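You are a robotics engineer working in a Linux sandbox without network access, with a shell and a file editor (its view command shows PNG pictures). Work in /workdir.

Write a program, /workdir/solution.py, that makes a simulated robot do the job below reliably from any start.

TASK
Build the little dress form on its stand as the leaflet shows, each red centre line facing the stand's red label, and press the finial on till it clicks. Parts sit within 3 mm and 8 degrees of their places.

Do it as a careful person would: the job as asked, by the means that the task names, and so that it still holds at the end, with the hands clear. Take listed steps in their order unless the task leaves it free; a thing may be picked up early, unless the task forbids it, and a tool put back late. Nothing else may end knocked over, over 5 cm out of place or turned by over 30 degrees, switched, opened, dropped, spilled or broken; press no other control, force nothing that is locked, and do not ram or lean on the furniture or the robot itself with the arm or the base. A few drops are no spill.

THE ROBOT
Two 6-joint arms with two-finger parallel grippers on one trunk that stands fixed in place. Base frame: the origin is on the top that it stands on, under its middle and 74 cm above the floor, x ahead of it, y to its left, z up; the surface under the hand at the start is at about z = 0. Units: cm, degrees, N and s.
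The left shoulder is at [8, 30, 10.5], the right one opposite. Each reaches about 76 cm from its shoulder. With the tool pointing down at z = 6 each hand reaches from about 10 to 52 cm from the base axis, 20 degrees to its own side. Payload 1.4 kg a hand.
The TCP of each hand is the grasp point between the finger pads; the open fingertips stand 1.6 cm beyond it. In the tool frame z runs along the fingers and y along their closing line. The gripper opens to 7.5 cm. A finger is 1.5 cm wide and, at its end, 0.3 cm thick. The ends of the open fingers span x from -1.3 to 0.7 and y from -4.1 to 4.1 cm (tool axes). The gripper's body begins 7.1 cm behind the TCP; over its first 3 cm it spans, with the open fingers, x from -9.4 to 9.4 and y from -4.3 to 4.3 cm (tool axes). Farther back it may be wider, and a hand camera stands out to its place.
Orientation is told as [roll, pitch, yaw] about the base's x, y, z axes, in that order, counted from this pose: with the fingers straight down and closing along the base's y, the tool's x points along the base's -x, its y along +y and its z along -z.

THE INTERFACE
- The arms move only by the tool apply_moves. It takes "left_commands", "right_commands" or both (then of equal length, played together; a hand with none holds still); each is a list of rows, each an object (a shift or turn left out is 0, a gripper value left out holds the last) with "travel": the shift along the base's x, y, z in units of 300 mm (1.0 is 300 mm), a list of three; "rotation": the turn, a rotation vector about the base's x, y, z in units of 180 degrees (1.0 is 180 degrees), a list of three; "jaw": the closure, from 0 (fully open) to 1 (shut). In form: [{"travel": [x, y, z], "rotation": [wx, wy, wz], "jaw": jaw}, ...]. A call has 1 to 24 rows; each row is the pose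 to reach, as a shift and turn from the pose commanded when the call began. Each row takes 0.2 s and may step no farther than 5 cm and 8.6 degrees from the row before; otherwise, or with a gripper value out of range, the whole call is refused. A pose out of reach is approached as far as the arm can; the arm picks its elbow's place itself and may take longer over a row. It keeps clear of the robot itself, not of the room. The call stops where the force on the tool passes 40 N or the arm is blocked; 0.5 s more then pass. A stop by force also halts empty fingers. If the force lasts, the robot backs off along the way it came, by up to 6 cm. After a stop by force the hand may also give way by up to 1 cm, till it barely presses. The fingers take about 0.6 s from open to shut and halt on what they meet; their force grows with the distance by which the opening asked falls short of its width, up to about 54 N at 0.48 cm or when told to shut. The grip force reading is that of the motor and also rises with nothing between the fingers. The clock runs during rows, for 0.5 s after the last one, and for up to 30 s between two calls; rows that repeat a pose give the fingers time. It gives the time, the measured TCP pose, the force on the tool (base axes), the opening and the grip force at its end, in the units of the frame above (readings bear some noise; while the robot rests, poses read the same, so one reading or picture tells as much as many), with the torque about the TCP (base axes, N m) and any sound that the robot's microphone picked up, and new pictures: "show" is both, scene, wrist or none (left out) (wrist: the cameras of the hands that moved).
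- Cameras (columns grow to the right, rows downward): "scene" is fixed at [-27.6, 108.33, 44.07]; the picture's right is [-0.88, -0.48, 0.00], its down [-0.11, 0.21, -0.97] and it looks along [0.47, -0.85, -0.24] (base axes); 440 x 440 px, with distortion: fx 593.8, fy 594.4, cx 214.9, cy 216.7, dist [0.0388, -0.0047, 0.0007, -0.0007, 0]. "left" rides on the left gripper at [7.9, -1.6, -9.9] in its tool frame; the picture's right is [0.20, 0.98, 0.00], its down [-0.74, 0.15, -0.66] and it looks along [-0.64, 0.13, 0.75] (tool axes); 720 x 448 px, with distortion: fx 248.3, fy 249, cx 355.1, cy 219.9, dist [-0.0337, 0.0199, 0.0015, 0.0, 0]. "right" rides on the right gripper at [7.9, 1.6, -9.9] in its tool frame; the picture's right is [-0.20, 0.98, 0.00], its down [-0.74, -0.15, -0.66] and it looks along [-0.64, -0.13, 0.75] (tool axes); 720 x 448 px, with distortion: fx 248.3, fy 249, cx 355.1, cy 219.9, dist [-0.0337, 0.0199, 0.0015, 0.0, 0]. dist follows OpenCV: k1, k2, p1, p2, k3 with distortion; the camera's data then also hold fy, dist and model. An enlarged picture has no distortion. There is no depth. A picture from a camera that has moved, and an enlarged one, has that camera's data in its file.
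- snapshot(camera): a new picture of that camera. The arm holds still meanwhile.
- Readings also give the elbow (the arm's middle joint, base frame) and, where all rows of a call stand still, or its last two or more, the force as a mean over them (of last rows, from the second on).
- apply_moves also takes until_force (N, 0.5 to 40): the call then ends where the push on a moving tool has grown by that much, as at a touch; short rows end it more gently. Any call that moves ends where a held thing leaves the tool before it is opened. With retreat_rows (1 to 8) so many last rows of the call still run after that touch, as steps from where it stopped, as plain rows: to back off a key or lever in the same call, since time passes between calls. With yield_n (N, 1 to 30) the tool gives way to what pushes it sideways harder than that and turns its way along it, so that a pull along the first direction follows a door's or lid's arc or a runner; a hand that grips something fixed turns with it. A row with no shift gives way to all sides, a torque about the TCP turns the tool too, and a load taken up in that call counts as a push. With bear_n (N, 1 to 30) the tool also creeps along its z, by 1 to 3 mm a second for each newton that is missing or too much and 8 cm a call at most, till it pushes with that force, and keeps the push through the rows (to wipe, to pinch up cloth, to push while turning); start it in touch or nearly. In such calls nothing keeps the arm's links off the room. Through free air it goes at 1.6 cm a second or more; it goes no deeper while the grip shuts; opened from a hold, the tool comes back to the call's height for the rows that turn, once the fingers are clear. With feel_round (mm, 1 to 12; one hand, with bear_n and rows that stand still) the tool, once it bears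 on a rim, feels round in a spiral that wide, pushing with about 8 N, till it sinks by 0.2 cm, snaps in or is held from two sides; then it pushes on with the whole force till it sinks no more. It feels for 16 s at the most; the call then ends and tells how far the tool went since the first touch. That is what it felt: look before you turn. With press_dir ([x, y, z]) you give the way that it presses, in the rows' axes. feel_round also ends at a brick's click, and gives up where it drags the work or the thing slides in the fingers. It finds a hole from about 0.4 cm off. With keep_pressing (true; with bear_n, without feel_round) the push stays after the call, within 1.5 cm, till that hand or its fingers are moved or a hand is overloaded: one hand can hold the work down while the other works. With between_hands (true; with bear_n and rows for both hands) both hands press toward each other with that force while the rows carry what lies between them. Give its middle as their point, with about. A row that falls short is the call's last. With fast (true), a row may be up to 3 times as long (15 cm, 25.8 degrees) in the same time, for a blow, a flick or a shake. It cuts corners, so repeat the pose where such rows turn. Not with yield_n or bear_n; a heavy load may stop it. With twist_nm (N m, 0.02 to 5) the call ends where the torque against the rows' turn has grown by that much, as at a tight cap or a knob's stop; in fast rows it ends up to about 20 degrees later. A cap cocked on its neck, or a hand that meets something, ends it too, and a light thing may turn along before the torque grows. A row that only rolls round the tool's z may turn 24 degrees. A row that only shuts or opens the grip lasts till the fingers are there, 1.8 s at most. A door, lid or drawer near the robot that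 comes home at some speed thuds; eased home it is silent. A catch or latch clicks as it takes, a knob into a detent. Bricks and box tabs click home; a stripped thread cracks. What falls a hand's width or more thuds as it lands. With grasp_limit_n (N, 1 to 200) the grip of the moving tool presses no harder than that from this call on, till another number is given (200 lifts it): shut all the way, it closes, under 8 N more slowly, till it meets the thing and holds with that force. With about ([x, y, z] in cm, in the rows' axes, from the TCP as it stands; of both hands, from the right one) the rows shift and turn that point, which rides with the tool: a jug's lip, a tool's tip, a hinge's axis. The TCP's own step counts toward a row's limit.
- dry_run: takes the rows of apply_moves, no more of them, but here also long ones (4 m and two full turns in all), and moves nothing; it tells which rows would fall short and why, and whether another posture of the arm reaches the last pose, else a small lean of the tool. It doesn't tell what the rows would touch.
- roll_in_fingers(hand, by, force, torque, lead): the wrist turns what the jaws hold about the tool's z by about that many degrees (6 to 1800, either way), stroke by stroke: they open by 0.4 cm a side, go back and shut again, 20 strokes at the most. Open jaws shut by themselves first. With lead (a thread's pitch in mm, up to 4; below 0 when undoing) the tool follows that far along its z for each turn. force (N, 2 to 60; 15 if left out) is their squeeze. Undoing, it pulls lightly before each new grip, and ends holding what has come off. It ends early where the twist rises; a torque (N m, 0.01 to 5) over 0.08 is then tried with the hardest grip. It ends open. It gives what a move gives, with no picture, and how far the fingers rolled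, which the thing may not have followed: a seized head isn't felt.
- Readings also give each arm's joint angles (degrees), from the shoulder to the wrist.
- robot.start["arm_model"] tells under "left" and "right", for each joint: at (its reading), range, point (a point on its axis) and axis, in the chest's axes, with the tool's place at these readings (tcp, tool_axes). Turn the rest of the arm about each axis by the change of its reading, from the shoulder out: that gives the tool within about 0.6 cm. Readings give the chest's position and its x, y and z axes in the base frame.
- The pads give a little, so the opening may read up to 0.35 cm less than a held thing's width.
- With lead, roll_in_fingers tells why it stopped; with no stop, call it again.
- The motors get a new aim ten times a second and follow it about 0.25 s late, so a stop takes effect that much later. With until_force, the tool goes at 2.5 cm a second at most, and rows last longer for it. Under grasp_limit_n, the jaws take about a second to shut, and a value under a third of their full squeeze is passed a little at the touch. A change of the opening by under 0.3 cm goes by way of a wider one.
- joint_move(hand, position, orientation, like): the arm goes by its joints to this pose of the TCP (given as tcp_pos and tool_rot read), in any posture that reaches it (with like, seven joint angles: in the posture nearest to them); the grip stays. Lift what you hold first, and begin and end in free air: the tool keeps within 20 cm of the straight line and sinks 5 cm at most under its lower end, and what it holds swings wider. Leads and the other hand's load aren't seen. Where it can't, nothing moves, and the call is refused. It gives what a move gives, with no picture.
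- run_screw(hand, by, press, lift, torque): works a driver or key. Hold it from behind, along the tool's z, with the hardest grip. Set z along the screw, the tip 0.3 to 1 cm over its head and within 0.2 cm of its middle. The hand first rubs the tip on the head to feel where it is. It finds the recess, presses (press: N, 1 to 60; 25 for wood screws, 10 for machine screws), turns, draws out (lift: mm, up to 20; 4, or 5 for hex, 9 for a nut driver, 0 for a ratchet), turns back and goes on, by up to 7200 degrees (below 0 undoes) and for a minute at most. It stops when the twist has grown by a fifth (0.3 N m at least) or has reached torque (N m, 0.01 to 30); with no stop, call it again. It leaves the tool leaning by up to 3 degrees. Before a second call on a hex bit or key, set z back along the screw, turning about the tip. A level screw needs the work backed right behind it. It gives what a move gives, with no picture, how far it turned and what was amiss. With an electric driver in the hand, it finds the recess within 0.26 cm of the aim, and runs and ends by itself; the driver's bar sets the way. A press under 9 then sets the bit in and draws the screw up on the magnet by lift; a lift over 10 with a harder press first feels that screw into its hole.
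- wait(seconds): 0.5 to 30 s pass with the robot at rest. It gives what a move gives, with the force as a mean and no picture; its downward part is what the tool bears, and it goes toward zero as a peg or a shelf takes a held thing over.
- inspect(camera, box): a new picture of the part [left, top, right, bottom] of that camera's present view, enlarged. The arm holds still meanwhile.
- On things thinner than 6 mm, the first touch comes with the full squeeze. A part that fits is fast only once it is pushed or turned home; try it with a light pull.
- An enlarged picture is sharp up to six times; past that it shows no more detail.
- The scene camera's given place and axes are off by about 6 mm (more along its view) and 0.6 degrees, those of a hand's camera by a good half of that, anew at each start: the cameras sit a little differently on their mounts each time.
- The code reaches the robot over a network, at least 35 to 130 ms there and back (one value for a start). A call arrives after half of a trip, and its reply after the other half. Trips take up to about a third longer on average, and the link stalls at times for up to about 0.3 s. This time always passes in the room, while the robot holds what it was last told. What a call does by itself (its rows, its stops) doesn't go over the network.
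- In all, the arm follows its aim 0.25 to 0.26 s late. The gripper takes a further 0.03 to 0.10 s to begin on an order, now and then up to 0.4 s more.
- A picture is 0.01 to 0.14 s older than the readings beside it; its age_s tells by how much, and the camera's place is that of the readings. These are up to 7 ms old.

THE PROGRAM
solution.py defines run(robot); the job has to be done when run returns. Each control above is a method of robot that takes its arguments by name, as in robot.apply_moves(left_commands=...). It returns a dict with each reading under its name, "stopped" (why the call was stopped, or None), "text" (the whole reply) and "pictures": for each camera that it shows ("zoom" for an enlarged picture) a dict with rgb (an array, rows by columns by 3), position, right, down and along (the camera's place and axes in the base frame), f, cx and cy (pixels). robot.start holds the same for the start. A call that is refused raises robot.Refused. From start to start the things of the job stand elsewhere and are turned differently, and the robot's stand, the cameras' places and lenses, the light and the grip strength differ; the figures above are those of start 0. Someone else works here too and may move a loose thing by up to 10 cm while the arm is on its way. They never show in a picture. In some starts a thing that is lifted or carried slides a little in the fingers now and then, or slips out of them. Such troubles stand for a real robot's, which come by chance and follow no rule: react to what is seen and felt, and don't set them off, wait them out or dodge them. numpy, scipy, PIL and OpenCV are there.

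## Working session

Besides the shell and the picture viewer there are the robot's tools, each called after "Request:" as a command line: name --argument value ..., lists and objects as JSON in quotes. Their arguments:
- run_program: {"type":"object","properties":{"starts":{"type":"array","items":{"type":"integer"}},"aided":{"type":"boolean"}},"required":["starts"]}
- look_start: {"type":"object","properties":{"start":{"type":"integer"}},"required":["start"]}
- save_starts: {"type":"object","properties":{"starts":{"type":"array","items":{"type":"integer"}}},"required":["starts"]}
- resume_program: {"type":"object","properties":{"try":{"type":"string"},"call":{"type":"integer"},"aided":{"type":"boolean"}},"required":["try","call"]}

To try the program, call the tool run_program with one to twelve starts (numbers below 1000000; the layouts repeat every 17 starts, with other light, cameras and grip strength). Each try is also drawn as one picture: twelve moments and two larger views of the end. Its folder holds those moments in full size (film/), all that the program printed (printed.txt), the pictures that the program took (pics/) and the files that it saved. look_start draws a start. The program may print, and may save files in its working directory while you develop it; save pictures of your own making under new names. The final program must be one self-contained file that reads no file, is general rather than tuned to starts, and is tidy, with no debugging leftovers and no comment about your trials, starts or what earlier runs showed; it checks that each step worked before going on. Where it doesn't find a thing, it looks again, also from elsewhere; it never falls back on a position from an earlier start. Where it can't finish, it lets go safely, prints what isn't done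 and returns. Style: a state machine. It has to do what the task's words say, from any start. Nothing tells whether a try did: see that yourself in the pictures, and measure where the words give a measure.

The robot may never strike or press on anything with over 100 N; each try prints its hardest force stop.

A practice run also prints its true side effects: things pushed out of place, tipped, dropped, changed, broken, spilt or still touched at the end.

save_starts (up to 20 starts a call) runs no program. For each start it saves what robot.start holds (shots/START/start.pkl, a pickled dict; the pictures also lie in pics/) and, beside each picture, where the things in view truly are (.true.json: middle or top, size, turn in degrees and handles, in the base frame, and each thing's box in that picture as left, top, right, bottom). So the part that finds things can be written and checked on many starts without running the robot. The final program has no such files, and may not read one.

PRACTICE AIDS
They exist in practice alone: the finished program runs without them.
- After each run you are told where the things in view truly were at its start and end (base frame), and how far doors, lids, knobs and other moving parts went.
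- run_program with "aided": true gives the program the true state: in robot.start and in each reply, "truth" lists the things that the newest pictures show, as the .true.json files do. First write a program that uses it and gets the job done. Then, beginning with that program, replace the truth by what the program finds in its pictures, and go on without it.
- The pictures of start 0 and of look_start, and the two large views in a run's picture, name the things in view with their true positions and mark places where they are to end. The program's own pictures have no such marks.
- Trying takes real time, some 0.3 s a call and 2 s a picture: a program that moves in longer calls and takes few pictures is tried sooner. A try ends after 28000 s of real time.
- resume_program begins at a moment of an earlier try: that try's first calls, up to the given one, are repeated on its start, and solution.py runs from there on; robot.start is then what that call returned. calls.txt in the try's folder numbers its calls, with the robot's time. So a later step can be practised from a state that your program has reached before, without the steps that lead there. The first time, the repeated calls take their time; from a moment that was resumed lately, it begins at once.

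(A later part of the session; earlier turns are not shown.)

```bash
cd /workdir && cat src/c_shape.py src/d_parts.py
```

```text
# ---------------------------------------------------------------- shapes

CLOTH, WOOD, METAL, DARK, RED, BLACK, SHINY = range(7)
STEP = 0.12


def along_line(a, b):
    n = max(1, int(round(np.linalg.norm(np.subtract(b, a)) / STEP)))
    return np.array(a, float) + np.outer((np.arange(n) + 0.5) / n, np.subtract(b, a))


class Creases:
    """Sharp edges: points, tangents and the normals of the two faces that meet there."""

    def __init__(self, points, tangents, first, second, paint):
        self.points, self.paint = points, paint
        self.tangents, self.first, self.second = (np.broadcast_to(v, points.shape) for v in (tangents, first, second))

    def outline(self, eye):
        ray = unit(self.points - eye)
        a, b = -(self.first * ray).sum(1), -(self.second * ray).sum(1)
        seen = np.maximum(a, b) > 0.06
        N = unit(np.cross(self.tangents[seen], ray[seen]))
        N *= np.where((N * (self.first + self.second)[seen]).sum(1) < 0, -1, 1)[:, None]
        return self.points[seen], N, np.minimum(a, b)[seen] < 0.06


def joined(creases):
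    return Creases(*(np.concatenate([getattr(c, name) for c in creases])
                     for name in ('points', 'tangents', 'first', 'second')), creases[0].paint)


class Block:
    """A convex solid."""

    def __init__(self, corners, paint, drawn=None):
        corners = np.array(corners, float)
        hull = ConvexHull(corners)
        self.planes = np.unique(hull.equations.round(5), axis=0)
        self.paint = paint
        creases, skin = [], [corners]
        for i, j in ((i, j) for i, near in enumerate(hull.neighbors) for j in near if i < j):
            a, b = corners[np.intersect1d(hull.simplices[i], hull.simplices[j])]
            points = along_line(a, b)
            skin.append(points[1::3])
            if hull.equations[i, :3] @ hull.equations[j, :3] < 0.9:
                points = points[drawn(points)] if drawn else points
                creases.append(Creases(points, unit(b - a), hull.equations[i, :3], hull.equations[j, :3], paint))
        self.edges = [joined(creases)]
        self.skin = np.concatenate(skin)

    def hides(self, P, eye):
        height = P @ self.planes[:, :3].T + self.planes[:, 3] + 0.02
        rate = (eye - P) @ self.planes[:, :3].T
        t = -height / np.where(np.abs(rate) < 1e-9, 1e-9, rate)
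        return np.where(rate < 0, t, 0).max(1).clip(0) < np.where(rate >= 0, t, 1).min(1).clip(None, 1)

    def gap(self, P):
        return (P @ self.planes[:, :3].T + self.planes[:, 3]).max(1)


def box(half_x, half_y, low, high, paint, x=0.0, y=0.0):
    return Block(list(itertools.product((x - half_x, x + half_x), (y - half_y, y + half_y), (low, high))), paint)


def opening(half_x, half_y, z, facing, paint, x=0.0):
    """The rim of a rectangular hole in a level face."""
    corners = np.array([[x - half_x, -half_y, z], [x + half_x, -half_y, z], [x + half_x, half_y, z], [x - half_x, half_y, z]])
    return joined([Creases(along_line(a, b), unit(b - a), facing * EZ, facing * EZ, paint)
                   for a, b in zip(corners, np.roll(corners, -1, 0))])


def oval(a, front, back, angles, power=2.0):
    c, s = np.cos(angles), np.sin(angles)
    return np.sign(c) * np.abs(c) ** (2 / power) * a, np.abs(s) ** (2 / power) * np.where(s < 0, -front, back)


def ring(row, facing, paint, power=2.0, wall=True):
    """The edge of a level oval face or hole, given like a row of a loft."""
    z, a, front, back, x = row
    fine = np.c_[(*oval(a, front, back, np.linspace(0, 2 * np.pi, 721), power), np.zeros(721))] + [x, 0, z]
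    length = np.r_[0, np.cumsum(np.linalg.norm(np.diff(fine, axis=0), axis=1))]
    marks = np.linspace(0, length[-1], max(16, int(length[-1] / STEP)), endpoint=False)
    points = np.stack([np.interp(marks, length, column) for column in fine.T], 1)
    tangents = unit(np.roll(points, -1, 0) - np.roll(points, 1, 0))
    return Creases(points, tangents, facing * EZ, np.cross(tangents, EZ) if wall else facing * EZ, paint)


def bore(radius, z, facing, paint):
    return ring((z, radius, radius, radius, 0), facing, paint, wall=False)


class Loft:
    """A solid through level ovals: rows of height, half width, depth to the front and to the back, and shift in x."""

    def __init__(self, rows, paint, power=2.0, rims=(True, True)):
        rows = np.array([list(row) + [0] * (5 - len(row)) for row in rows], float)
        self.rows, self.paint, self.power = rows, paint, power
        length = np.r_[0, np.cumsum(np.linalg.norm(np.diff(rows[:, :2], axis=0), axis=1))]
        count = max(4, int(length[-1] / STEP))
        z = np.interp((np.arange(count) + 0.5) / count * length[-1], length, rows[:, 0])
        self.mesh = self.girth(z[:, None], int(np.clip(rows[:, 1:4].max() * 24, 32, 96)))[:, :-1]
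        self.normals = unit(np.cross(np.roll(self.mesh, -1, 1) - np.roll(self.mesh, 1, 1), np.gradient(self.mesh, axis=0)))
        self.offsets = (self.mesh * self.normals).sum(-1)
        ends = [ring(rows[0], -1, paint, power), ring(rows[-1], 1, paint, power)]
        self.edges = [self] + [end for end, drawn in zip(ends, rims) if drawn]
        self.skin = np.concatenate([self.mesh[2::4, ::4].reshape(-1, 3)] + [end.points[::3] for end in ends])
        self.low, self.high = self.skin.min(0) - 0.05, self.skin.max(0) + 0.05

    def level(self, z):
        return [np.interp(z, self.rows[:, 0], column) for column in self.rows.T[1:]]

    def girth(self, z, count=48):
        a, front, back, x = self.level(z)
        u, v = oval(a, front, back, np.linspace(0, 2 * np.pi, count + 1), self.power)
        return np.stack([u + x, v, z + 0 * u], -1)

    def front_line(self):
        z = np.linspace(0.08, self.rows[-1, 0] - 0.08, 14)
        return np.c_[0 * z, -self.level(z)[1] - 0.03, z]

    def outline(self, eye):
        facing = self.normals @ eye - self.offsets
        points, normals = [], []
        for axis in (0, 1):
            beyond = np.roll(facing, -1, axis)
            crossed = facing * beyond < 0
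            if axis == 0:
                crossed[-1] = False
            t = (facing[crossed] / (facing - beyond)[crossed])[:, None]
            points.append(self.mesh[crossed] * (1 - t) + np.roll(self.mesh, -1, axis)[crossed] * t)
            normals.append(self.normals[crossed] * (1 - t) + np.roll(self.normals, -1, axis)[crossed] * t)
        points = np.concatenate(points)
        return points, unit(np.concatenate(normals)), np.ones(len(points), bool)

    def gap(self, P):
        z = P[..., 2]
        a, front, back, x = self.level(z)
        u, v, b = np.abs(P[..., 0] - x), np.abs(P[..., 1]), np.where(P[..., 1] < 0, front, back)
        level = ((u / a) ** self.power + (v / b) ** self.power) ** (1 / self.power) + 1e-6
        aside = np.maximum(np.hypot(u, v) * (1 - 1 / level), (level - 1) * np.minimum(a, b))
        return np.maximum(aside, np.maximum(self.rows[0, 0] - z, z - self.rows[-1, 0]))

    def hides(self, P, eye):
        D = eye - P
        D = np.where(np.abs(D) < 1e-9, 1e-9, D)
        a, b = (self.low - P) / D, (self.high - P) / D
        enter, leave = np.minimum(a, b).max(1).clip(0), np.maximum(a, b).min(1).clip(None, 1)
        hidden = enter < leave
        t = enter[hidden, None] + (leave - enter)[hidden, None] * np.linspace(0.01, 0.99, 18) ** 1.4
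        hidden[hidden] = (self.gap(P[hidden, None] + t[..., None] * D[hidden, None]) < -0.03).any(1)
        return hidden


class Wires:
    """Round rods along polylines, or with three half sizes for a radius, tapes."""

    def __init__(self, lines, radius, paint):
        pieces = [(a, b) for line in lines for a, b in zip(np.array(line, float), np.array(line, float)[1:])]
        points = [along_line(a, b)[::2] for a, b in pieces]
        self.tangents = np.concatenate([np.tile(unit(b - a), (len(p), 1)) for (a, b), p in zip(pieces, points)])
        self.points, self.radius, self.paint = np.concatenate(points), np.array(radius), paint

    def outline(self, eye):
        N = unit(np.cross(self.tangents, self.points - eye))
        N, points = np.r_[N, -N], np.r_[self.points, self.points]
        return points + self.radius * (np.sign(N) if self.radius.ndim else N), N, np.ones(len(N), bool)


class Shape:
    """Solids that hide and collide, and further lines that only show."""

    def __init__(self, solids, lines=(), bulk=None):
        self.solids = list(solids)
        self.edges = [edge for solid in solids for edge in solid.edges] + list(lines)
        self.bulk = list(bulk or solids)
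        self.skin = np.concatenate([solid.skin for solid in self.bulk])
        self.middle = (self.skin.min(0) + self.skin.max(0)) / 2
        self.radius = np.linalg.norm(self.skin - self.middle, axis=1).max()

    def hides(self, P, eye):
        hidden = np.zeros(len(P), bool)
        ray = unit(P - eye)
        near = np.linalg.norm(np.cross(self.middle - eye, ray), axis=1) < self.radius
        for solid in self.solids if near.any() else ():
            hidden[near] |= solid.hides(P[near], eye)
        return hidden

    def outline(self, eye):
        """Visible edge points, their normals across the line of sight, paint, and whether the shape ends there."""
        parts = [(*edge.outline(eye), edge.paint) for edge in self.edges]
        P, N, rim = (np.concatenate([part[i] for part in parts]) for i in range(3))
        paint = np.concatenate([np.full(len(part[0]), part[3]) for part in parts])
        seen = ~self.hides(P, eye)
        return P[seen], N[seen], paint[seen], rim[seen]

    def gap(self, P):
        return np.min([solid.gap(P) for solid in self.bulk], 0)


# ---------------------------------------------------------------- the kit's parts
# A part's frame has its origin in the middle of its foot, x across its width and its front towards -y.

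def turned(rows, paint, rims=(True, True)):
    return Loft([(z, r, r, r) for z, r in rows], paint, rims=rims)


def section(rows, band, tenon, socket, solids=(), lines=()):
    """A cloth section with its red centre line, its black tape, the tenon on top and the socket below."""
    body = Loft(rows, CLOTH, 2.43)
    marks = [Wires([body.front_line()], (0.095, 0.03, 0), RED), Wires([body.girth(band) * [1.005, 1.008, 1]], (0, 0, 0.085), BLACK),
             opening(*socket, 0, -1, CLOTH)]
    return Shape([body, box(*tenon, rows[-1][0], rows[-1][0] + 1.17, WOOD), *solids], marks + list(lines))


def neck_shape():
    body = Loft([(z, a, b, b) for z, a, b in
                 [(0, 1.65, 1.43), (0.29, 1.5, 1.4), (0.72, 1.42, 1.37), (1.45, 1.33, 1.33), (2.41, 1.31, 1.31)]], CLOTH)
    pin = turned([(2.41, 0.3), (3.71, 0.3), (3.87, 0.18)], METAL, (False, True))
    return Shape([body, pin], [Wires([body.front_line()], (0.095, 0.03, 0), RED), opening(0.725, 0.475, 0, -1, CLOTH)])


def arm_shape():
    body = Loft([(z, a, b, b, x) for z, a, b, x in
                 [(0, 1.06, 1.15, 0.11), (2, 1.11, 1.22, 0.045), (3.5, 1.13, 1.275, 0), (5, 1.13, 1.335, -0.02),
                  (6, 1.13, 1.36, -0.05), (6.5, 1.03, 1.275, -0.17), (6.9, 0.81, 1.06, -0.33), (7.1, 0.54, 0.67, -0.5),
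                  (7.2, 0.24, 0.25, -0.5)]], CLOTH, rims=(True, False))
    return Shape([body, box(0.465, 0.495, 5.84, 6.06, METAL, -1.365), box(0.13, 0.485, 4.63, 5.84, METAL, -1.7)])


def cage_shape():
    around = np.linspace(0, 2 * np.pi, 17)
    low, high = (np.c_[4.1 * np.cos(around), 2.55 * np.sin(around), np.full(17, z)] for z in (0.23, 2.8))
    wires = [Wires([low, high], 0.14, SHINY), Wires([(low[i], high[i]) for i in range(0, 16, 2)], 0.11, METAL),
             Wires([([0, 0, 2.78], high[i]) for i in range(0, 16, 4)], 0.13, SHINY)]
    holes = [opening(0.525, 0.525, 2.95, 1, METAL), opening(0.525, 0.525, 2.26, -1, METAL)]
    return Shape([box(1.105, 1.105, 2.26, 2.95, METAL)], wires + holes,
                 bulk=[Loft([(0.05, 4.25, 2.7, 2.7), (2.95, 4.25, 2.7, 2.7)], METAL)])


SHAPES = {
    'stand': Shape([Loft([(0, 5.8, 4.62, 4.62), (0.73, 5.8, 4.65, 4.65), (1.3, 5.28, 4.08, 4.08)], DARK, 2.95, (True, False)),
                    box(0.985, 0.985, 1.3, 3.95, DARK)],
                   [opening(0.52, 0.52, 3.95, 1, DARK), box(2.26, 0.74, 1.31, 1.32, RED, 0, -3.21).edges[0]]),
    'holder': Shape([box(2, 2, 0, 2.17, WOOD)], [opening(0.6, 0.6, 2.17, 1, WOOD)]),
    'pole': Shape([box(0.473, 0.473, 0, 6.3, METAL), box(0.89, 0.89, 6.3, 6.78, METAL), box(0.473, 0.473, 6.78, 9.6, METAL)]),
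    'cage': cage_shape(),
    'hip': section([(0, 4.31, 2.67, 2.75), (0.56, 4.43, 2.72, 2.88), (1.13, 4.49, 2.73, 2.98), (2.25, 4.49, 2.69, 3.04),
                    (2.81, 4.48, 2.67, 3.06), (3.38, 4.43, 2.62, 3.03), (3.94, 4.3, 2.57, 2.88), (4.5, 4.13, 2.53, 2.71),
                    (5.06, 3.9, 2.47, 2.53), (5.63, 3.66, 2.39, 2.36)], 2.21, (1.18, 0.575), (0.525, 0.525)),
    'waist': section([(0, 3.66, 2.39, 2.36), (0.55, 3.46, 2.33, 2.23), (1.06, 3.26, 2.26, 2.11), (1.61, 3.17, 2.22, 2.06),
                      (2.16, 3.21, 2.26, 2.09), (2.67, 3.3, 2.33, 2.15), (3.22, 3.41, 2.42, 2.21)],
                     1.61, (1.18, 0.575), (1.225, 0.625)),
    'bust': section([(0, 3.41, 2.41, 2.21), (0.73, 3.59, 2.7, 2.3), (1.45, 3.78, 3.0, 2.38), (2.03, 3.88, 3.23, 2.45),
                     (2.61, 3.99, 3.36, 2.49), (3.19, 4.1, 3.31, 2.51), (3.77, 4.2, 3.03, 2.51), (4.35, 4.26, 2.77, 2.5),
                     (4.93, 4.31, 2.43, 2.39), (5.44, 4.34, 2.15, 2.27), (5.95, 4.02, 1.89, 2.05), (6.38, 3.36, 1.68, 1.81),
                     (6.82, 2.32, 1.5, 1.56), (7.25, 1.58, 1.38, 1.39)], 2.72, (0.67, 0.43), (1.225, 0.625),
                    [box(0.42, 0.793, 4.06, 5.205, METAL, x) for x in (-4.68, 4.68)],
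                    [opening(0.192, 0.55, 5.205, 1, METAL, x) for x in (-4.67, 4.67)]),
    'arm': arm_shape(),
    'neck': neck_shape(),
    'plate': Shape([turned([(0, 1.505), (0.8, 1.505)], METAL)], [bore(0.415, 0, -1, METAL), bore(0.415, 0.8, 1, METAL)]),
    'finial': Shape([turned([(0, 0.9), (0.8, 0.905), (1.1, 0.65), (1.52, 1.06), (1.68, 1.16), (2.42, 1.145), (2.62, 0.99),
                             (3.02, 0.25)], WOOD, (True, False))], [bore(0.41, 0, -1, WOOD)]),
}

# Height, back edge, and the inner and outer face of a finger, in the tool's frame.
FINGER = [(1.6, -0.55, 0.0, 0.27), (-0.7, -2.6, 0.06, 0.69), (-3.3, -5.0, 0.25, 1.69), (-5.2, -9.8, 0.3, 2.6), (-6.4, -9.8, 0.3, 2.6)]
FINGER_FRONT = 0.6


def finger_blocks(gap, levels, swell=0.0):
    def drawn(P):
        return (np.abs(P[:, 2:] - [level[0] for level in FINGER[1:]]) > 0.01).all(1)
    return [Block([(x, side * (gap / 2 + y), z + swell) for z, back, inner, outer in pair
                   for x in (back - swell, FINGER_FRONT + swell) for y in (inner - swell, outer + swell)], BLACK, drawn)
            for side in (-1, 1) for pair in zip(levels, levels[1:])]


@functools.lru_cache(maxsize=200)
def gripper_shape(hand, gap, swell=0.0, camera=True):
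    body = [box(5.7, 5.4, -8.8, -6.2, BLACK, -4.2), box(4.2, 3.2, -12.5, -8.8, BLACK, -5.4), box(3.2, 3.2, -18, -12.5, BLACK, -4.4)]
    stalk = [box(5.7, 1.5, -13, -8.5, BLACK, 4.4, -1.6 * SIDE[hand])] if camera else []
    return Shape(finger_blocks(gap, FINGER, swell) + body + stalk)
```

```bash
cd /workdir && cat src/e_fit.py src/f_room.py
```

```text
# ---------------------------------------------------------------- fitting outlines to pictures

def spread(turn, shift):
    """Covariance of a pose from standard deviations in degrees and cm."""
    return np.diag(np.r_[np.radians(np.broadcast_to(turn, 3)), np.broadcast_to(shift, 3)] ** 2)


class Thing:
    """A shape at a pose that is known to within a covariance."""

    def __init__(self, kind, shape, at, doubt=None):
        self.kind, self.shape, self.pose, self.doubt = kind, shape, at, doubt

    @property
    def middle(self):
        return carry(self.pose, self.shape.middle)

    def moved(self, at, doubt=None):
        return Thing(self.kind, self.shape, at, doubt)

    def hides(self, P, eye):
        back = inverse(self.pose)
        return self.shape.hides(carry(back, P), carry(back, eye))

    def gap(self, P):
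        return self.shape.gap(carry(inverse(self.pose), P))


class Shot:
    """A picture, the pose of its camera, and the parts of the robot that stood in the way."""

    def __init__(self, lens, at, doubt, screens=(), grey=0.0):
        self.lens, self.pose, self.doubt, self.screens, self.grey = lens, at, doubt, list(screens), grey

    @property
    def eye(self):
        return self.pose[:3, 3]

    def project(self, P):
        C = (P - self.eye) @ self.pose[:3, :3]
        return np.where(C[..., 2:] > 1.0, self.lens.pixels(C), -1e4)

    def sees(self, P, others=()):
        seen = self.lens.shows(self.project(P), 4)
        for screen in [*self.screens, *others]:
            if seen.any():
                seen[seen] = ~screen.hides(P[seen], self.eye)
        return seen

    def outline(self, thing, others=()):
        P, N, paint, rim = thing.shape.outline(carry(inverse(thing.pose), self.eye))
        P, N = carry(thing.pose, P), N @ thing.pose[:3, :3].T
        seen = self.sees(P, [other for other in others if other is not thing])
        return P[seen], N[seen], paint[seen], rim[seen]


class Trace:
    """The edges that a picture shows near the outline of one thing."""

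    def __init__(self, shot, thing, outline, reach):
        self.shot, self.thing = shot, thing
        self.P, self.N, self.paint, self.rim = outline
        uv = shot.project(self.P)
        across = (shot.project(self.P + 0.01 * self.N) - uv) / 0.01
        scale = np.linalg.norm(across, axis=1)
        across /= scale[:, None]
        step = 1 if reach * np.median(scale) < 18 else 2 if reach * np.median(scale) < 40 else 4
        half = int(np.clip(reach * np.median(scale) / step, 2, 20)) + 3
        line = uv[:, None] + (np.arange(-half, half + 1) * step)[:, None] * across[:, None]
        aside = (across[:, ::-1] * [-1, 1])[:, None] * 1.5 * step
        before, middle, after = (sample(shot.lens.tones(0.8 * step), line + k * aside) for k in (-1, 0, 1))
        strength = self.strength((before + middle + after) / 3, np.abs(after - before).mean(-1) / 3)
        left, peak, right = strength[:, :-2], strength[:, 1:-1], strength[:, 2:]
        best = np.argsort(-np.where((peak >= left) & (peak > right), peak, -1), axis=1)[:, :3]
        left, peak, right = (np.take_along_axis(a, best, 1) for a in (left, peak, right))
        nudge = np.clip(0.5 * (left - right) / np.minimum(left + right - 2 * peak, -1e-6), -0.5, 0.5)
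        self.pixel = step / scale
        self.offsets = (best + nudge - (half - 3)) * self.pixel[:, None]
        self.weights = np.where((peak >= left) & (peak > right), peak.clip(0) ** 2 / (peak ** 2 + 0.03 ** 2), 0)
        self.weights *= 0.6 + 0.4 * peak.clip(1e-6) / peak[:, :1].clip(1e-6)

    def strength(self, profile, lengthwise):
        """How much each step of a profile looks like the edge of that paint."""
        slope = (profile[:, 3:-1] - profile[:, 1:-3]) / 2
        light = slope.mean(-1)
        general = np.sqrt(light ** 2 + (slope[..., 0] - slope[..., 2]) ** 2 + 2 * (slope[..., 0] - slope[..., 1]) ** 2)
        warmth = profile[:, :-4, 0] - profile[:, :-4, 2] - self.shot.grey
        warm = (self.rim & (self.paint <= WOOD))[:, None]
        general *= np.where(warm, np.clip((warmth - 0.05) / 0.12, 0, 1), 1)
        paint = self.paint[:, None]
        strength = np.select([paint == RED, paint == BLACK, paint == SHINY],
                             [1.5 * (slope[..., 1] - slope[..., 0]), light * self.rim[:, None],
                              np.where(light < 0, 1, 0.25) * general], general)
        return strength - 0.7 * lengthwise[:, 2:-2]

    def slopes(self, about):
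        return np.c_[np.cross(self.P - about.pose[:3, 3], self.N), self.N]

    def pull(self, moved, width):
        """Where the edges draw each point, and how surely."""
        width = np.maximum(width, 0.8 * self.pixel)[:, None]
        w = self.weights / (1 + ((self.offsets - moved[:, None]) / width) ** 2) ** 3
        total = w.sum(1)
        return (w * self.offsets).sum(1) / (total + 1e-9), total / (total + 0.15) / (0.04 ** 2 + self.pixel ** 2)

    def support(self):
        """For each point, how clearly an edge lies right there."""
        return (self.weights * (np.abs(self.offsets) < np.maximum(0.05, 1.1 * self.pixel)[:, None])).max(1)


def trace_all(things, shots, others, reach):
    outlines = ((shot, thing, shot.outline(thing, [*things, *others])) for shot in shots for thing in things)
    return [Trace(*item, reach) for item in outlines if len(item[2][0]) >= 8]


def fit(things, shots, others=(), reaches=(0.5, 0.2, 0.1), cameras=True):
    """Moves things, and within their doubt the cameras, until the outlines lie on the pictures' edges."""
    nodes = list(things) + (list(shots) if cameras else [])
    slot = {id(node): slice(6 * i, 6 * i + 6) for i, node in enumerate(nodes)}
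    starts = [node.pose for node in nodes]
    prior = np.zeros((6 * len(nodes),) * 2)
    for node in nodes:
        prior[slot[id(node)], slot[id(node)]] = np.linalg.inv(node.doubt)
    H, traces = prior, []
    for reach in reaches:
        traces = trace_all(things, shots, others, reach)
        if not traces:
            break
        blocks = []
        for trace in traces:
            J = np.zeros((len(trace.P), len(prior)))
            J[:, slot[id(trace.thing)]] = trace.slopes(trace.thing)
            if cameras:
                J[:, slot[id(trace.shot)]] = -trace.slopes(trace.shot)
            blocks.append(J)
        J = np.concatenate(blocks)
        back = prior @ np.concatenate([difference(start, node.pose) for start, node in zip(starts, nodes)])
        step = np.zeros(len(prior))
        for width in reach * np.array([1.2, 1, 0.8, 0.65, 0.5, 0.4, 0.3, 0.3]):
            goal, weight = map(np.concatenate, zip(*(trace.pull(block @ step, width) for trace, block in zip(traces, blocks))))
            H = (J.T * weight) @ J + prior
            step = np.linalg.solve(H, (J.T * weight) @ goal + back)
        for node in nodes:
            node.pose = nudged(node.pose, step[slot[id(node)]])
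    covariance = np.linalg.inv(H)
    for thing in things:
        thing.doubt = covariance[slot[id(thing)], slot[id(thing)]]


def support(thing, shots, others=()):
    """The share of the thing's outline that the pictures bear out, and the number of points seen."""
    values = [trace.support() for trace in trace_all([thing], shots, others, 0.1)]
    return (np.concatenate(values).mean(), sum(map(len, values))) if values else (0.0, 0)

# ---------------------------------------------------------------- keeping clear of things

TRAVEL_MARGIN = 1.6
WORK_MARGIN = 0.4
OVER_PARTS = 8.8
LEVERS = np.array([60.0, 60, 50, 30, 25, 14])
MAST = np.array([[0, 0, 2.5, 5.6], [0, 0, 8.5, 4.4]] + [[-0.36 * h, 0, 11 + h, 2.4] for h in range(0, 60, 3)])


def link_balls(joints):
    """Spheres that cover an arm from its foot to the wrist."""
    shoulder, elbow, wrist, knuckle, motor = joints
    centres = [np.linspace(shoulder * [1, 1, 0.4], shoulder, 2), np.linspace(shoulder, elbow, 8)[1:],
               np.linspace(elbow, wrist, 8)[1:], [knuckle, motor]]
    return np.c_[np.concatenate(centres), [5.5] * 2 + [5] * 7 + [5] * 2 + [3.8] * 5 + [4.2] * 2]


def cruising(hand, q, gap, load):
    """Joint angles that lift the hand and its load straight up over all loose parts, leaning it no more than needed."""
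    T = forward(hand, q)[0]
    skin = gripper_shape(hand, round(gap, 1)).skin[::3]
    if load is not None:
        skin = np.r_[skin, carry(load.pose, load.shape.skin[::3])]
    for lean in range(0, 60, 5):
        leaning = pose(T[:3, 3], rz(-SIDE[hand] * q[0]) @ ry(-lean) @ rz(SIDE[hand] * q[0]) @ T[:3, :3])
        rise = OVER_PARTS + TRAVEL_MARGIN + 0.6 - carry(leaning, skin)[:, 2].min()
        if rise < 0.3 and lean == 0:
            break
        raised = joints_for(hand, shifted(leaning, rise * EZ))
        if joint_room(raised) > 5:
            return raised
    return q


def backing_off(q, room):
    """Steps out of a tight place, each in the direction that gains most room."""
    steps = np.degrees(np.diag(1.6 / LEVERS))
    for _ in range(4):
        if room(q) > TRAVEL_MARGIN + 1:
            return
        slope = np.array([room(q + 0.3 * step) - room(q - 0.3 * step) for step in steps])
        q = np.clip(q + unit(slope) @ steps, JOINT_LOW + 3, JOINT_HIGH - 3)
        yield q


def drawn_in(q):
    """The arm drawn back towards its foot, by halves and in full."""
    back = np.r_[min(q[0], 55), -22, 96, 66, 90, q[5]]
    return [(q + back) / 2, back]


def way_is_free(a, b, margins, room):
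    """Whether the straight way in joint space keeps the margin, or near its ends what room there is."""
    length = np.linalg.norm(np.radians(b - a) * LEVERS)
    done = 0.0
    while done < length:
        margin = min(TRAVEL_MARGIN, margins[0] + 0.1 * done, margins[1] + 0.1 * (length - done))
        spare = room(a + (b - a) * done / length) - margin
        if spare < 0:
            return False
        done += np.clip(spare, 0.8, 3.0)
    return True


class Room:
    """The board, the things on the table and where the arms stand."""

    def __init__(self):
        self.board = None
        self.things = []
        self.arms = {}
        self.random = np.random.default_rng(1)

    def inside_board(self, P):
        """How far within the board's border the points lie."""
        return (BOARD_HALF - np.abs((P - self.board[:3, 3]) @ self.board[:3, :2])).min(-1)

    def floor(self, P):
        return np.where(self.inside_board(P) > -0.15, BOARD_TOP, 0.0)

    def leaflet_gap(self, P):
        """Distance to the slope of the leaflet that stands behind the board."""
        behind = (P - self.board[:3, 3]) @ self.board[:3, 0] - BOARD_HALF[0] - 1.0
        return np.maximum(0.9 * (0.45 * P[:, 2] - behind), P[:, 2] - 28)

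    def place_arm(self, hand, q, gap):
        T, joints = forward(hand, q)
        self.arms[hand] = Thing('gripper', gripper_shape(hand, round(gap, 1)), T), link_balls(joints)

    def clearance(self, hand, q, gap, load=None, above=0.0, ignore=(), enough=4.0):
        """The least room around an arm at joint angles q and around its load, which are to stay above a height."""
        T, joints = forward(hand, q)
        gripper = Thing('gripper', gripper_shape(hand, round(gap, 1)), T)
        skin, balls = carry(T, gripper.shape.skin[::3]), link_balls(joints)
        movers = [gripper]
        gaps = [(skin[:, 2] - self.floor(skin)).min() + 0.35, (balls[2:, 2] - balls[2:, 3]).min() - 1,
                (joints[3] - joints[0]) @ rz(-SIDE[hand] * q[0])[:, 0] - 2]
        if load is not None:
            movers.append(load.moved(T @ load.pose))
            carried = carry(movers[1].pose, load.shape.skin[::3])
            gaps.append((carried[:, 2] - self.floor(carried)).min() + 0.5)
            skin = np.r_[skin, carried]
        gaps += [skin[:, 2].min() - above + 0.5, self.leaflet_gap(skin).min() - 0.3, (self.leaflet_gap(balls[:, :3]) - balls[:, 3]).min() - 1]
        other, other_balls = self.arms[OTHER[hand]] if OTHER[hand] in self.arms else (None, np.zeros((0, 4)))
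        fixed = np.r_[MAST, other_balls + [0, 0, 0, 2]]
        near = np.r_[fixed, balls[:7]]
        gaps += [(cdist(skin, near[:, :3]) - near[:, 3]).min() - 0.5,
                 (cdist(balls[2:, :3], fixed[:, :3]) - balls[2:, 3:] - fixed[:, 3]).min()]
        for thing in [*self.things, *([other] if other else [])]:
            if min(gaps) < 0:
                break
            if thing in ignore:
                continue
            middle, spare = thing.middle, 2.0 * (thing is other)
            close = np.linalg.norm(balls[:, :3] - middle, axis=1) - balls[:, 3] < thing.shape.radius + enough
            near = [m for m in movers if np.linalg.norm(m.middle - middle) < m.shape.radius + thing.shape.radius + enough]
            if close.any() or near:
                points = carry(thing.pose, thing.shape.skin)
                gaps += [mover.gap(points).min() - spare for mover in near]
                gaps += [(cdist(points[::3], balls[close, :3]) - balls[close, 3]).min() - 0.5 - spare] if close.any() else []
        return min(gaps)

    def route(self, hand, start, goal, gap, load=None, effort=3):
        """Joint waypoints from start to goal, where possible higher than any loose part; None if there is no way."""
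        if np.isnan(goal).any() or self.clearance(hand, goal, gap, load) < 0:
            return None
        stops = [start, cruising(hand, start, gap, load), cruising(hand, goal, gap, load), goal]
        if apart(forward(hand, start)[0], forward(hand, goal)[0])[0] > 5:
            ways = [self.search(hand, a, b, lambda q: self.clearance(hand, q, gap, load, above), load, min(effort, tries))
                    for a, b, above, tries in zip(stops, stops[1:], (0, OVER_PARTS, 0), (0, 2, 0))]
            if all(ways):
                return [start] + [q for way in ways for q in way[1:]]
        return self.search(hand, start, goal, lambda q: self.clearance(hand, q, gap, load), load, effort)

    def search(self, hand, start, goal, room, load, effort):
        """A lazy roadmap search in joint space."""
        def lean(q):
            return 0 if load is None else lean_of(forward(hand, q)[0] @ load.pose)

        nodes, margins = [start, goal], [min(TRAVEL_MARGIN, room(q) - 0.25) for q in (start, goal)]
        if margins[1] < -0.25:
            return None
        most_lean = max(lean(start), lean(goal)) + 50
        known = {}
        for size in (0, 25, 60, 120)[:effort + 1]:
            if size == 25:
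                ways_out = [q for end in (start, goal) for q in [*backing_off(end, room), *drawn_in(end)]]
                nodes += [q for q in ways_out if room(q) > 0.3 and lean(q) < most_lean]
                margins += [min(TRAVEL_MARGIN, room(q) - 0.25) for q in nodes[2:]]
            for _ in range(12 * size):
                if len(nodes) >= size:
                    break
                q = start + (goal - start) * np.clip(self.random.uniform(-0.3, 1.3), 0, 1)
                scatter = self.random.normal(size=6) * [12, 12, 12, 10, 6, 6] + [0, -14, 0, 0, 0, 0]
                q = q + scatter * self.random.uniform(0.3, 1 + size / 80)
                q = np.clip(q, JOINT_LOW + 8, np.minimum(JOINT_HIGH - 8, [150, 90, 160, 90, 170, 110]))
                if q[2] > 40 and lean(q) < most_lean and room(q) > TRAVEL_MARGIN + 0.5:
                    nodes.append(q)
                    margins.append(TRAVEL_MARGIN)
            cost = cdist(*[np.array(nodes) * [1, 1, 1, 0.6, 0.5, 0.3]] * 2) + 6
            for _ in range(1 + 3 * size):
                for (i, j), free in known.items():
                    cost[i, j] = cost[j, i] = cost[i, j] * free
                before = dijkstra(cost, indices=1, return_predecessors=True)[1]
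                if before[0] < 0:
                    break
                path = [0]
                while path[-1] != 1:
                    path.append(before[path[-1]])
                for i, j in zip(path, path[1:]):
                    if (i, j) not in known:
                        known[i, j] = way_is_free(nodes[i], nodes[j], (margins[i], margins[j]), room)
                    if not known[i, j]:
                        break
                else:
                    return [nodes[i] for i in path]
        return None
```

```bash
cd /workdir && cat src/g_rig.py
```

```text
# ---------------------------------------------------------------- driving the robot

FULL_GAP = 7.5


class Trouble(Exception):
    """A step didn't work out."""


def between(A, B, step):
    """Poses along the straight line from A to B."""
    distance, angle = apart(B, A)
    count = int(max(distance / step, angle / (2.4 * step))) + 1
    return [nudged(A, difference(B, A) * i / count) for i in range(count + 1)]


class Arm:
    """One arm with its hand and camera. Poses given to it are true poses, not motor readings."""

    def __init__(self, rig, hand):
        self.rig, self.hand, self.room = rig, hand, rig.room
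        self.model = ArmModel(hand, inverse(self.reading) @ stated_pose(rig.robot.start['pictures'][hand]))
        self.load = None
        self.grey = 0.0
        self.anchor = None

    @property
    def reading(self):
        turn = Rotation.from_euler('xyz', self.rig.readings[self.hand + '_tool_rot'], degrees=True)
        return pose(self.rig.readings[self.hand + '_tcp_pos'], turn.as_matrix() @ FINGERS_DOWN)

    @property
    def motors(self):
        return joints_for(self.hand, self.reading, 9)

    @property
    def gap(self):
        return self.rig.readings[self.hand + '_finger_gap']

    @property
    def tool(self):
        return self.model.tool(self.motors)

    def carried(self):
        return self.load.moved(self.tool @ self.load.pose)

    def can_reach(self, T, spare=3.0):
        return joint_room(joints_for(self.hand, T)) > -6 and joint_room(self.model.joints(T)) > spare

    def reading_for(self, T):
        q = self.model.joints(T)
        if np.isnan(q).any():
            raise Trouble('a pose is out of reach')
        return forward(self.hand, q)[0]

    def call(self, rows, **options):
        return self.rig.note(self.rig.robot.apply_moves(**{self.hand + '_commands': rows}, **options))

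    def play(self, poses, **options):
        """Runs the motors through the poses, the first being the present one; tells why it stopped short."""
        for first in range(0, len(poses) - 1, 24):
            steps = [difference(T, poses[first]) for T in poses[first + 1:first + 25]]
            rows = [{'travel': (d[3:] / 30).tolist(), 'rotation': (d[:3] / np.pi).tolist()} for d in steps]
            stopped = self.call(rows, **options).get('stopped')
            if stopped:
                return stopped
        return None

    def slide(self, T, step=1.5, **options):
        return self.play(between(self.reading, self.reading_for(T), step), **options)

    def settle(self, T, tolerance=0.08, tries=3):
        """Closes in on a nearby pose until the readings agree with it."""
        for _ in range(tries):
            distance, angle = apart(self.tool, T)
            if distance < tolerance and angle < 8 * tolerance or self.slide(T, 0.8):
                return

    def follow(self, waypoints):
        """Goes along joint waypoints at an even pace, with a soft start and end."""
        fine = [forward(self.hand, a + (b - a) * t)[0] for a, b in zip(waypoints, waypoints[1:])
                for t in np.linspace(0, 1, int(np.abs(b - a).max() / 0.7) + 2)[1:]]
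        steps = [apart(a, b) for a, b in zip(fine, fine[1:])]
        length = np.cumsum([0] + [max(distance, angle / 1.9) for distance, angle in steps])
        pace, marks = 2.6 if self.load else 3.3, [0.0]
        while marks[-1] < length[-1]:
            marks.append(marks[-1] + min(pace, 0.8 + 0.6 * marks[-1], 0.6 + 0.4 * (length[-1] - marks[-1])))
        poses = [self.reading]
        for i in np.minimum(np.searchsorted(length, marks[1:] or [0]), len(fine) - 1):
            poses += between(poses[-1], self.reading_for(fine[i]), 3.5)[1:]
        return self.play(poses)

    def travel(self, T, effort=3):
        """Goes round everything to the pose; False where there is no way."""
        self.rig.update_room()
        start, goal = joints_for(self.hand, self.tool, 9), joints_for(self.hand, T)
        waypoints = self.room.route(self.hand, start, goal, self.gap, self.load, effort)
        if waypoints is None:
            return False
        stopped = self.follow(waypoints)
        if stopped or apart(self.tool, T)[0] > 2.5:
            raise Trouble(f'the {self.hand} arm was held up on its way ({stopped})')
        return True

    def open_to(self, gap, **options):
        self.call([{'jaw': float(np.clip(1 - gap / FULL_GAP, 0, 1))}] * 3, **options)

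    def screen(self, own):
        return Thing('gripper', gripper_shape(self.hand, round(self.gap, 1), 0.12, not own), self.tool)

    def shot_of(self, picture, at, doubt):
        screens = [self.screen(True), self.rig.arms[OTHER[self.hand]].screen(False)]
        screens[0].pose = at @ inverse(self.model.eye)
        return Shot(Lens(picture), at, doubt, screens, self.grey)

    def find_fingers(self, picture):
        """Measures where the camera truly sits, from the outline of the fingers."""
        fingers = Thing('fingers', Shape(finger_blocks(self.gap, FINGER[:3])), np.eye(4), spread(0.01, 0.001))
        shot = Shot(Lens(picture), self.model.mount, spread(0.35, 0.35))
        fit([fingers], [shot], reaches=(1.2, 0.6, 0.3, 0.15))
        if support(fingers, [shot])[0] > 0.45:
            self.model.eye = shot.pose
            return True
        return False

    def snapshot(self):
        """A whole picture; where it shows the grid, it also improves the arm's calibration."""
        picture = self.rig.note(self.rig.robot.snapshot(camera=self.hand))['pictures'][self.hand]
        q = self.motors
        at, doubt = self.model.camera(q), self.model.doubt(q)
        located = locate_on_board(Lens(picture), at, doubt, self.room.board)
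        if located:
            self.model.learn(q, *located)
            gain = doubt @ np.linalg.inv(doubt + located[1])
            at, doubt = nudged(at, gain @ difference(located[0], at)), doubt - gain @ doubt + spread(0.03, 0.01)
        self.anchor = Lens(picture), q, at, doubt
        return self.shot_of(picture, at, doubt)

    def camera(self):
        """The camera's present pose and its covariance, carried on from the last picture where that is near."""
        q, (_, then, at, doubt) = self.motors, self.anchor
        away = np.abs(q - then).max()
        if away > 8:
            return self.model.camera(q), self.model.doubt(q)
        return (nudged(self.model.camera(q), difference(at, self.model.camera(then))),
                doubt + spread(min(0.1, 0.3 * away), min(0.045, 0.15 * away)))

    def zoom(self, points):
        """An enlarged picture that takes in the points."""
        lens = self.anchor[0]
        uv = np.clip(lens.pixels(carry(inverse(self.camera()[0]), points)), 0, lens.size)
        half = lens.size / 2 * np.clip(((uv.max(0) - uv.min(0) + 16) / lens.size).max(), 1 / 6, 0.9)
        centre = np.clip((uv.max(0) + uv.min(0)) / 2, half, lens.size - half)
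        corners = [int(v) for v in (*(centre - half), *(centre + half))]
        picture = self.rig.note(self.rig.robot.inspect(camera=self.hand, box=corners))['pictures']['zoom']
        return self.shot_of(picture, *self.camera())


class Rig:
    """The robot with its latest readings."""

    def __init__(self, robot):
        self.robot = robot
        self.readings = dict(robot.start)
        self.heard = []
        self.room = Room()
        self.arms = {hand: Arm(self, hand) for hand in HANDS}

    def note(self, reply):
        self.readings.update(reply)
        return reply

    def pause(self, seconds=0.5):
        self.note(self.robot.wait(seconds=seconds))

    def update_room(self):
        for hand, arm in self.arms.items():
            self.room.place_arm(hand, joints_for(hand, arm.tool, 9), arm.gap)
```

```bash
cd /workdir && cat src/h_plan.py
```

```text
# ---------------------------------------------------------------- choosing grips and viewpoints

SQUARE, ROUND = range(0, 360, 90), range(0, 360, 15)

# Where the fingers may take a part: from which height up to which, and the headings in the part's frame.
HOLDS = {
    'pole': (7.2, 9.5, SQUARE), 'cage': (1.5, 2.95, (0, 180)), 'hip': (5.74, 6.78, SQUARE), 'waist': (3.35, 4.39, SQUARE),
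    'bust': (7.33, 8.4, SQUARE), 'arm': (3.2, 5.4, (0, 155, 167, 180, 193, 205)), 'neck': (0.9, 2.4, ROUND),
    'plate': (0.1, 0.8, ROUND), 'finial': (1.2, 2.6, ROUND),
}


class Joint:
    """How a part sits on another: its seat there, the height over the seat at which it enters, and its mouth."""

    def __init__(self, kind, base, seat, entry, mouth=(0, 0, 0), turns=(0,), play=0.04):
        self.kind, self.base, self.seat, self.entry = kind, base, seat, entry
        self.mouth, self.turns, self.play = np.array(mouth, float), turns, play
        self.hover = entry + 1.8 + (2.3 if kind == 'cage' else 0)

    def seats(self, base):
        return [base.pose @ self.seat @ pose(R=rz(turn)) for turn in self.turns]

    def nearest_turn(self, base, at):
        turn = yaw_of(inverse(base.pose @ self.seat) @ at)
        return turn if self.turns is ROUND else min(self.turns, key=lambda option: abs(wrap(option - turn)))

    def nearest_seat(self, base, at):
        return base.pose @ self.seat @ pose(R=rz(self.nearest_turn(base, at)))

    def facing_front(self, base, at):
        """The same pose of a symmetric part, told with its front towards the front of the form."""
        return at @ pose(R=rz(-self.nearest_turn(base, at)))

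    def offset(self, base, at):
        """How far the mouth is off sideways and over its seat, and by what angle the part is off."""
        seat = self.nearest_seat(base, at)
        miss = carry(inverse(seat) @ at, self.mouth) - self.mouth
        return np.hypot(*miss[:2]), miss[2], apart(at, seat)[1]


STEPS = [
    Joint('pole', 'stand', pose([0, 0, 1.39]), 2.56, turns=SQUARE),
    Joint('cage', 'pole', pose([0, 0, 4.6]), 2.76, (0, 0, 2.26), (0, 180)),
    Joint('hip', 'pole', pose([0, 0, 7.55]), 2.05),
    Joint('waist', 'hip', pose([0, 0, 5.63]), 1.18),
    Joint('bust', 'waist', pose([0, 0, 3.22]), 1.18),
    Joint('arm', 'bust', pose([6.37, 0, -0.63]), 1.17, (-1.7, 0, 4.63)),
    Joint('arm', 'bust', pose([-6.37, 0, -0.63], rz(180)), 1.17, (-1.7, 0, 4.63)),
    Joint('neck', 'bust', pose([0, 0, 7.25]), 1.18),
    Joint('plate', 'neck', pose([0, 0, 2.41]), 1.47, turns=ROUND),
    Joint('finial', 'neck', pose([0, 0, 3.21]), 0.67, turns=ROUND),
]


@functools.lru_cache(maxsize=None)
def grips(kind):
    """Tool poses in the part's frame that hold it, with the part's width there and what speaks against each."""
    low, high, headings = HOLDS[kind]
    pad = np.array([(x, 0, z) for z in np.arange(1.6, -3, -0.1) for x in np.arange(FINGER_FRONT, -0.56 - 0.9 * (1.6 - z), -0.115)])
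    skin = SHAPES[kind].skin
    level = skin[(skin[:, 2] > low) & (skin[:, 2] < high + 0.05) & ((skin[:, 0] > -1.2) | (kind != 'arm'))]
    found = []
    for heading, tilt in itertools.product(headings, range(-10, 61, 5)):
        touch = pad @ aim(0, tilt).T
        lowest = touch[:, 2].min()
        ahead = touch[touch[:, 2] < lowest + high - low, 0]
        middle = max(ahead.mean(), ahead.max() - 0.6) if kind == 'arm' else ahead.mean()
        at = pose(rz(heading) @ [-middle, 0, low - lowest], aim(heading, tilt))
        near = level[np.abs(level @ rz(heading)[:, 0]) < 1.25]
        found.append((at, 2 * np.abs(near @ at[:3, 1]).max(), abs(tilt - 10) / 40 + (kind == 'arm') * abs(wrap(2 * heading)) / 80))
    return [np.array(column) for column in zip(*found)]


def lifted(T, height):
    raised = T.copy()
    raised[..., 2, 3] += height
    return raised


def opening_for(width):
    return min(FULL_GAP, width + 2.2)


def strain(arm, poses):
    """A rough cost of working at each of the poses; infinite where they are out of reach."""
    q = joints_for(arm.hand, poses) - arm.model.errors[:6]
    spare = joint_room(q)
    cost = np.maximum(0, 12 - spare) / 6 + np.maximum(0, 50 - q[..., 2]) / 20 + np.abs(q[..., 4] - 90) / 90
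    return np.where(spare > 2, cost, np.inf)


def crowding(arm, poses, tower):
    """A rough cost of working close to the mast or to the half-built form, or of reaching past them."""
    foot = TURRET[:2] * [1, SIDE[arm.hand]]
    tip, camera, knuckle = ((poses @ point)[..., :2] for point in ([0, 0, 0, 1], [9, 0, -11, 1], [-HAND_OFFSET, 0, -HAND, 1]))
    points = np.stack([tip, camera] + [foot + (knuckle - foot) * t for t in (0.55, 0.7, 0.85, 1, 1.1)])
    to_mast, to_tower = (np.linalg.norm(points - place, axis=-1).min(0) for place in (0, tower[:2]))
    return np.maximum(0, 12 - to_mast) / 3 + np.maximum(0, 15 - to_tower) * np.clip((tower[2] - 7) / 30, 0, 0.5)


class Leg:
    """One pick and place."""

    def __init__(self, arm, grip, width, goal, final):
        self.arm, self.grip, self.width, self.goal, self.final = arm, grip, width, goal, final


class Planner:
    def __init__(self, rig):
        self.rig, self.room = rig, rig.room

    def is_clear(self, arm, T, gap, margin=WORK_MARGIN, alone=True, **details):
        """Whether the arm reaches a pose with room to spare; alone, the other arm is taken to make way."""
        if not arm.can_reach(T):
            return False
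        arms = self.room.arms
        self.room.arms = {} if alone else arms
        room = self.room.clearance(arm.hand, joints_for(arm.hand, T), gap, **details)
        self.room.arms = arms
        return room > margin

    @staticmethod
    def rise(part):
        """How far the hand goes up over a part that stands on the table."""
        return max(3.5, SHAPES[part.kind].skin[:, 2].max() - HOLDS[part.kind][0] + 1.7)

    def can_handle(self, arm, part, at, grip, width, rise):
        """Whether the open hand can come straight down on the part, were it at that pose."""
        return (all(self.is_clear(arm, lifted(at @ grip, h), opening_for(width), ignore=[part]) for h in (0, rise / 2, rise))
                and self.is_clear(arm, at @ grip, width, 0.1, ignore=[part]))

    def next_leg(self, part, joint, seats, detour, shunned=()):
        """The best way to a seat, or at the extra cost of a detour, to a place on the board that leads there."""
        poses, widths, dislike = grips(part.kind)
        rise, arms = self.rise(part), list(self.rig.arms.values())
        yaws = [0] if joint.turns is ROUND else range(0, 360, 20)
        stops = np.array([pose([*spot, BOARD_TOP], rz(yaw)) for spot in self.free_spots(part) for yaw in yaws])
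        places = np.array([part.pose, *seats, *stops])
        first_stop = 1 + len(seats)
        costs = np.zeros((len(places), 2, len(poses)), 'f4')
        for i, at in enumerate(places):
            work, seated = at @ poses, 0 < i < first_stop
            for a, arm in enumerate(arms):
                effort = np.maximum(strain(arm, work), strain(arm, lifted(work, joint.hover if seated else rise)))
                costs[i, a] = 2 * effort if seated else effort + crowding(arm, work, seats[0][:3, 3]) + dislike / 2
        for arm, grip in shunned:
            costs[0, arms.index(arm), [apart(grip, other)[1] < 12 for other in poses]] += 6

        @functools.cache
        def works(i, a, g):
            return self.can_handle(arms[a], part, places[i], poses[g], widths[g], joint.hover if 0 < i < first_stop else rise)

        def best(table):
            return np.unravel_index(table.argmin(), table.shape)

        for _ in range(1500):
            placing, resting = costs[1:first_stop].min(0), costs[first_stop:]
            staged = (resting + costs[0]).min((1, 2)) + (resting + placing).min((1, 2))
            direct = (costs[0] + placing).min()
            if min(direct, staged.min()) == np.inf:
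                break
            stop = 0 if direct <= staged.min() + detour else first_stop + staged.argmin()
            last = best(costs[stop] + placing)
            visits = [(1 + costs[(slice(1, first_stop), *last)].argmin(), *last), (stop, *last)]
            if stop:
                visits += [(i, *best(costs[0] + costs[stop])) for i in (stop, 0)]
            blocked = next((visit for visit in visits if not works(*visit)), None)
            if blocked is None:
                goal, a, g = visits[-2]
                return Leg(arms[a], poses[g], widths[g], places[goal], not stop)
            costs[blocked] = np.inf
        return None

    def free_spots(self, part):
        """Places on the board with room round them."""
        spots = carry(self.room.board, [(x, y, 0) for x in np.arange(-14, 13, 5.0) for y in np.arange(-30, 31, 5.0)])
        reach = np.linalg.norm(part.shape.skin[:, :2], axis=1).max()
        points = np.concatenate([carry(thing.pose, thing.shape.skin[::4]) for thing in self.room.things if thing is not part])
        room = np.minimum(cdist(spots[:, :2], points[:, :2]).min(1), self.room.inside_board(spots) + 3) - reach
        return spots[room >= min(4.5, np.sort(room)[-15]), :2]

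    @staticmethod
    def views_of(arm, target, distances, tilts=(5, 20, 35, 50, 65), angles=(28, 12)):
        """Tool poses from which the camera has the target in the free part of its picture."""
        turns = np.array([aim(heading, tilt) for heading in range(-180, 180, 15) for tilt in tilts])
        poses = []
        for distance, angle in itertools.product(distances, np.radians(angles)):
            seen = carry(arm.model.eye, distance * np.array([0, -np.sin(angle), np.cos(angle)]))
            T = np.tile(np.eye(4), (len(turns), 1, 1))
            T[:, :3, :3], T[:, :3, 3] = turns, target - turns @ seen
            poses.append(T)
        return np.concatenate(poses)

    def viewpoints(self, arm, points, other_eye=None, holder=None, works=(), elevation=30, subjects=()):
        """Poses from which the arm sees the points well, across the other camera's view and clear of the holder."""
        target = points.mean(0)
        poses = self.views_of(arm, target, (19, 22, 26, 31, 38))
        rays = (poses @ arm.model.eye)[:, :3, 3] - target
        cost = strain(arm, poses) / 2 + np.linalg.norm(rays, axis=1) / 10
        cost += np.abs(np.degrees(np.arcsin(unit(rays)[:, 2])) - elevation) / 25
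        cost += np.maximum(0, np.nan_to_num(joints_for(arm.hand, poses)[:, 0]) - 55) / 20
        if other_eye is not None:
            cost += 4 * (unit(rays[:, :2]) @ unit((other_eye - target)[:2])) ** 2
        screens = [thing for thing in self.room.things if thing not in subjects]
        screens += [holder.screen(False).moved(T) for T in works[:1]]
        found = []
        for i in np.argsort(cost)[:600]:
            if np.isinf(cost[i]) or sum(total < cost[i] for total, _ in found) >= 6:
                break
            if (self.is_clear(arm, poses[i], arm.gap, TRAVEL_MARGIN + 0.4, above=OVER_PARTS - 1)
                    and self.spares(arm, poses[i], holder, works)):
                shot = Shot(arm.anchor[0], poses[i] @ arm.model.eye, None, [arm.screen(True).moved(poses[i])])
                found.append((cost[i] + 8 * (1 - shot.sees(points, screens).mean()), i))
        return [poses[i] for _, i in sorted(found)[:6]]

    def spares(self, arm, T, holder, works):
        """Whether the arm at T leaves the holder room at each of its poses."""
        empty = Room()
        empty.board = self.room.board
        empty.place_arm(arm.hand, joints_for(arm.hand, T), arm.gap)
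        return all(empty.clearance(holder.hand, joints_for(holder.hand, work, 9), holder.gap, holder.load) > 1.0
                   for work in works)
```

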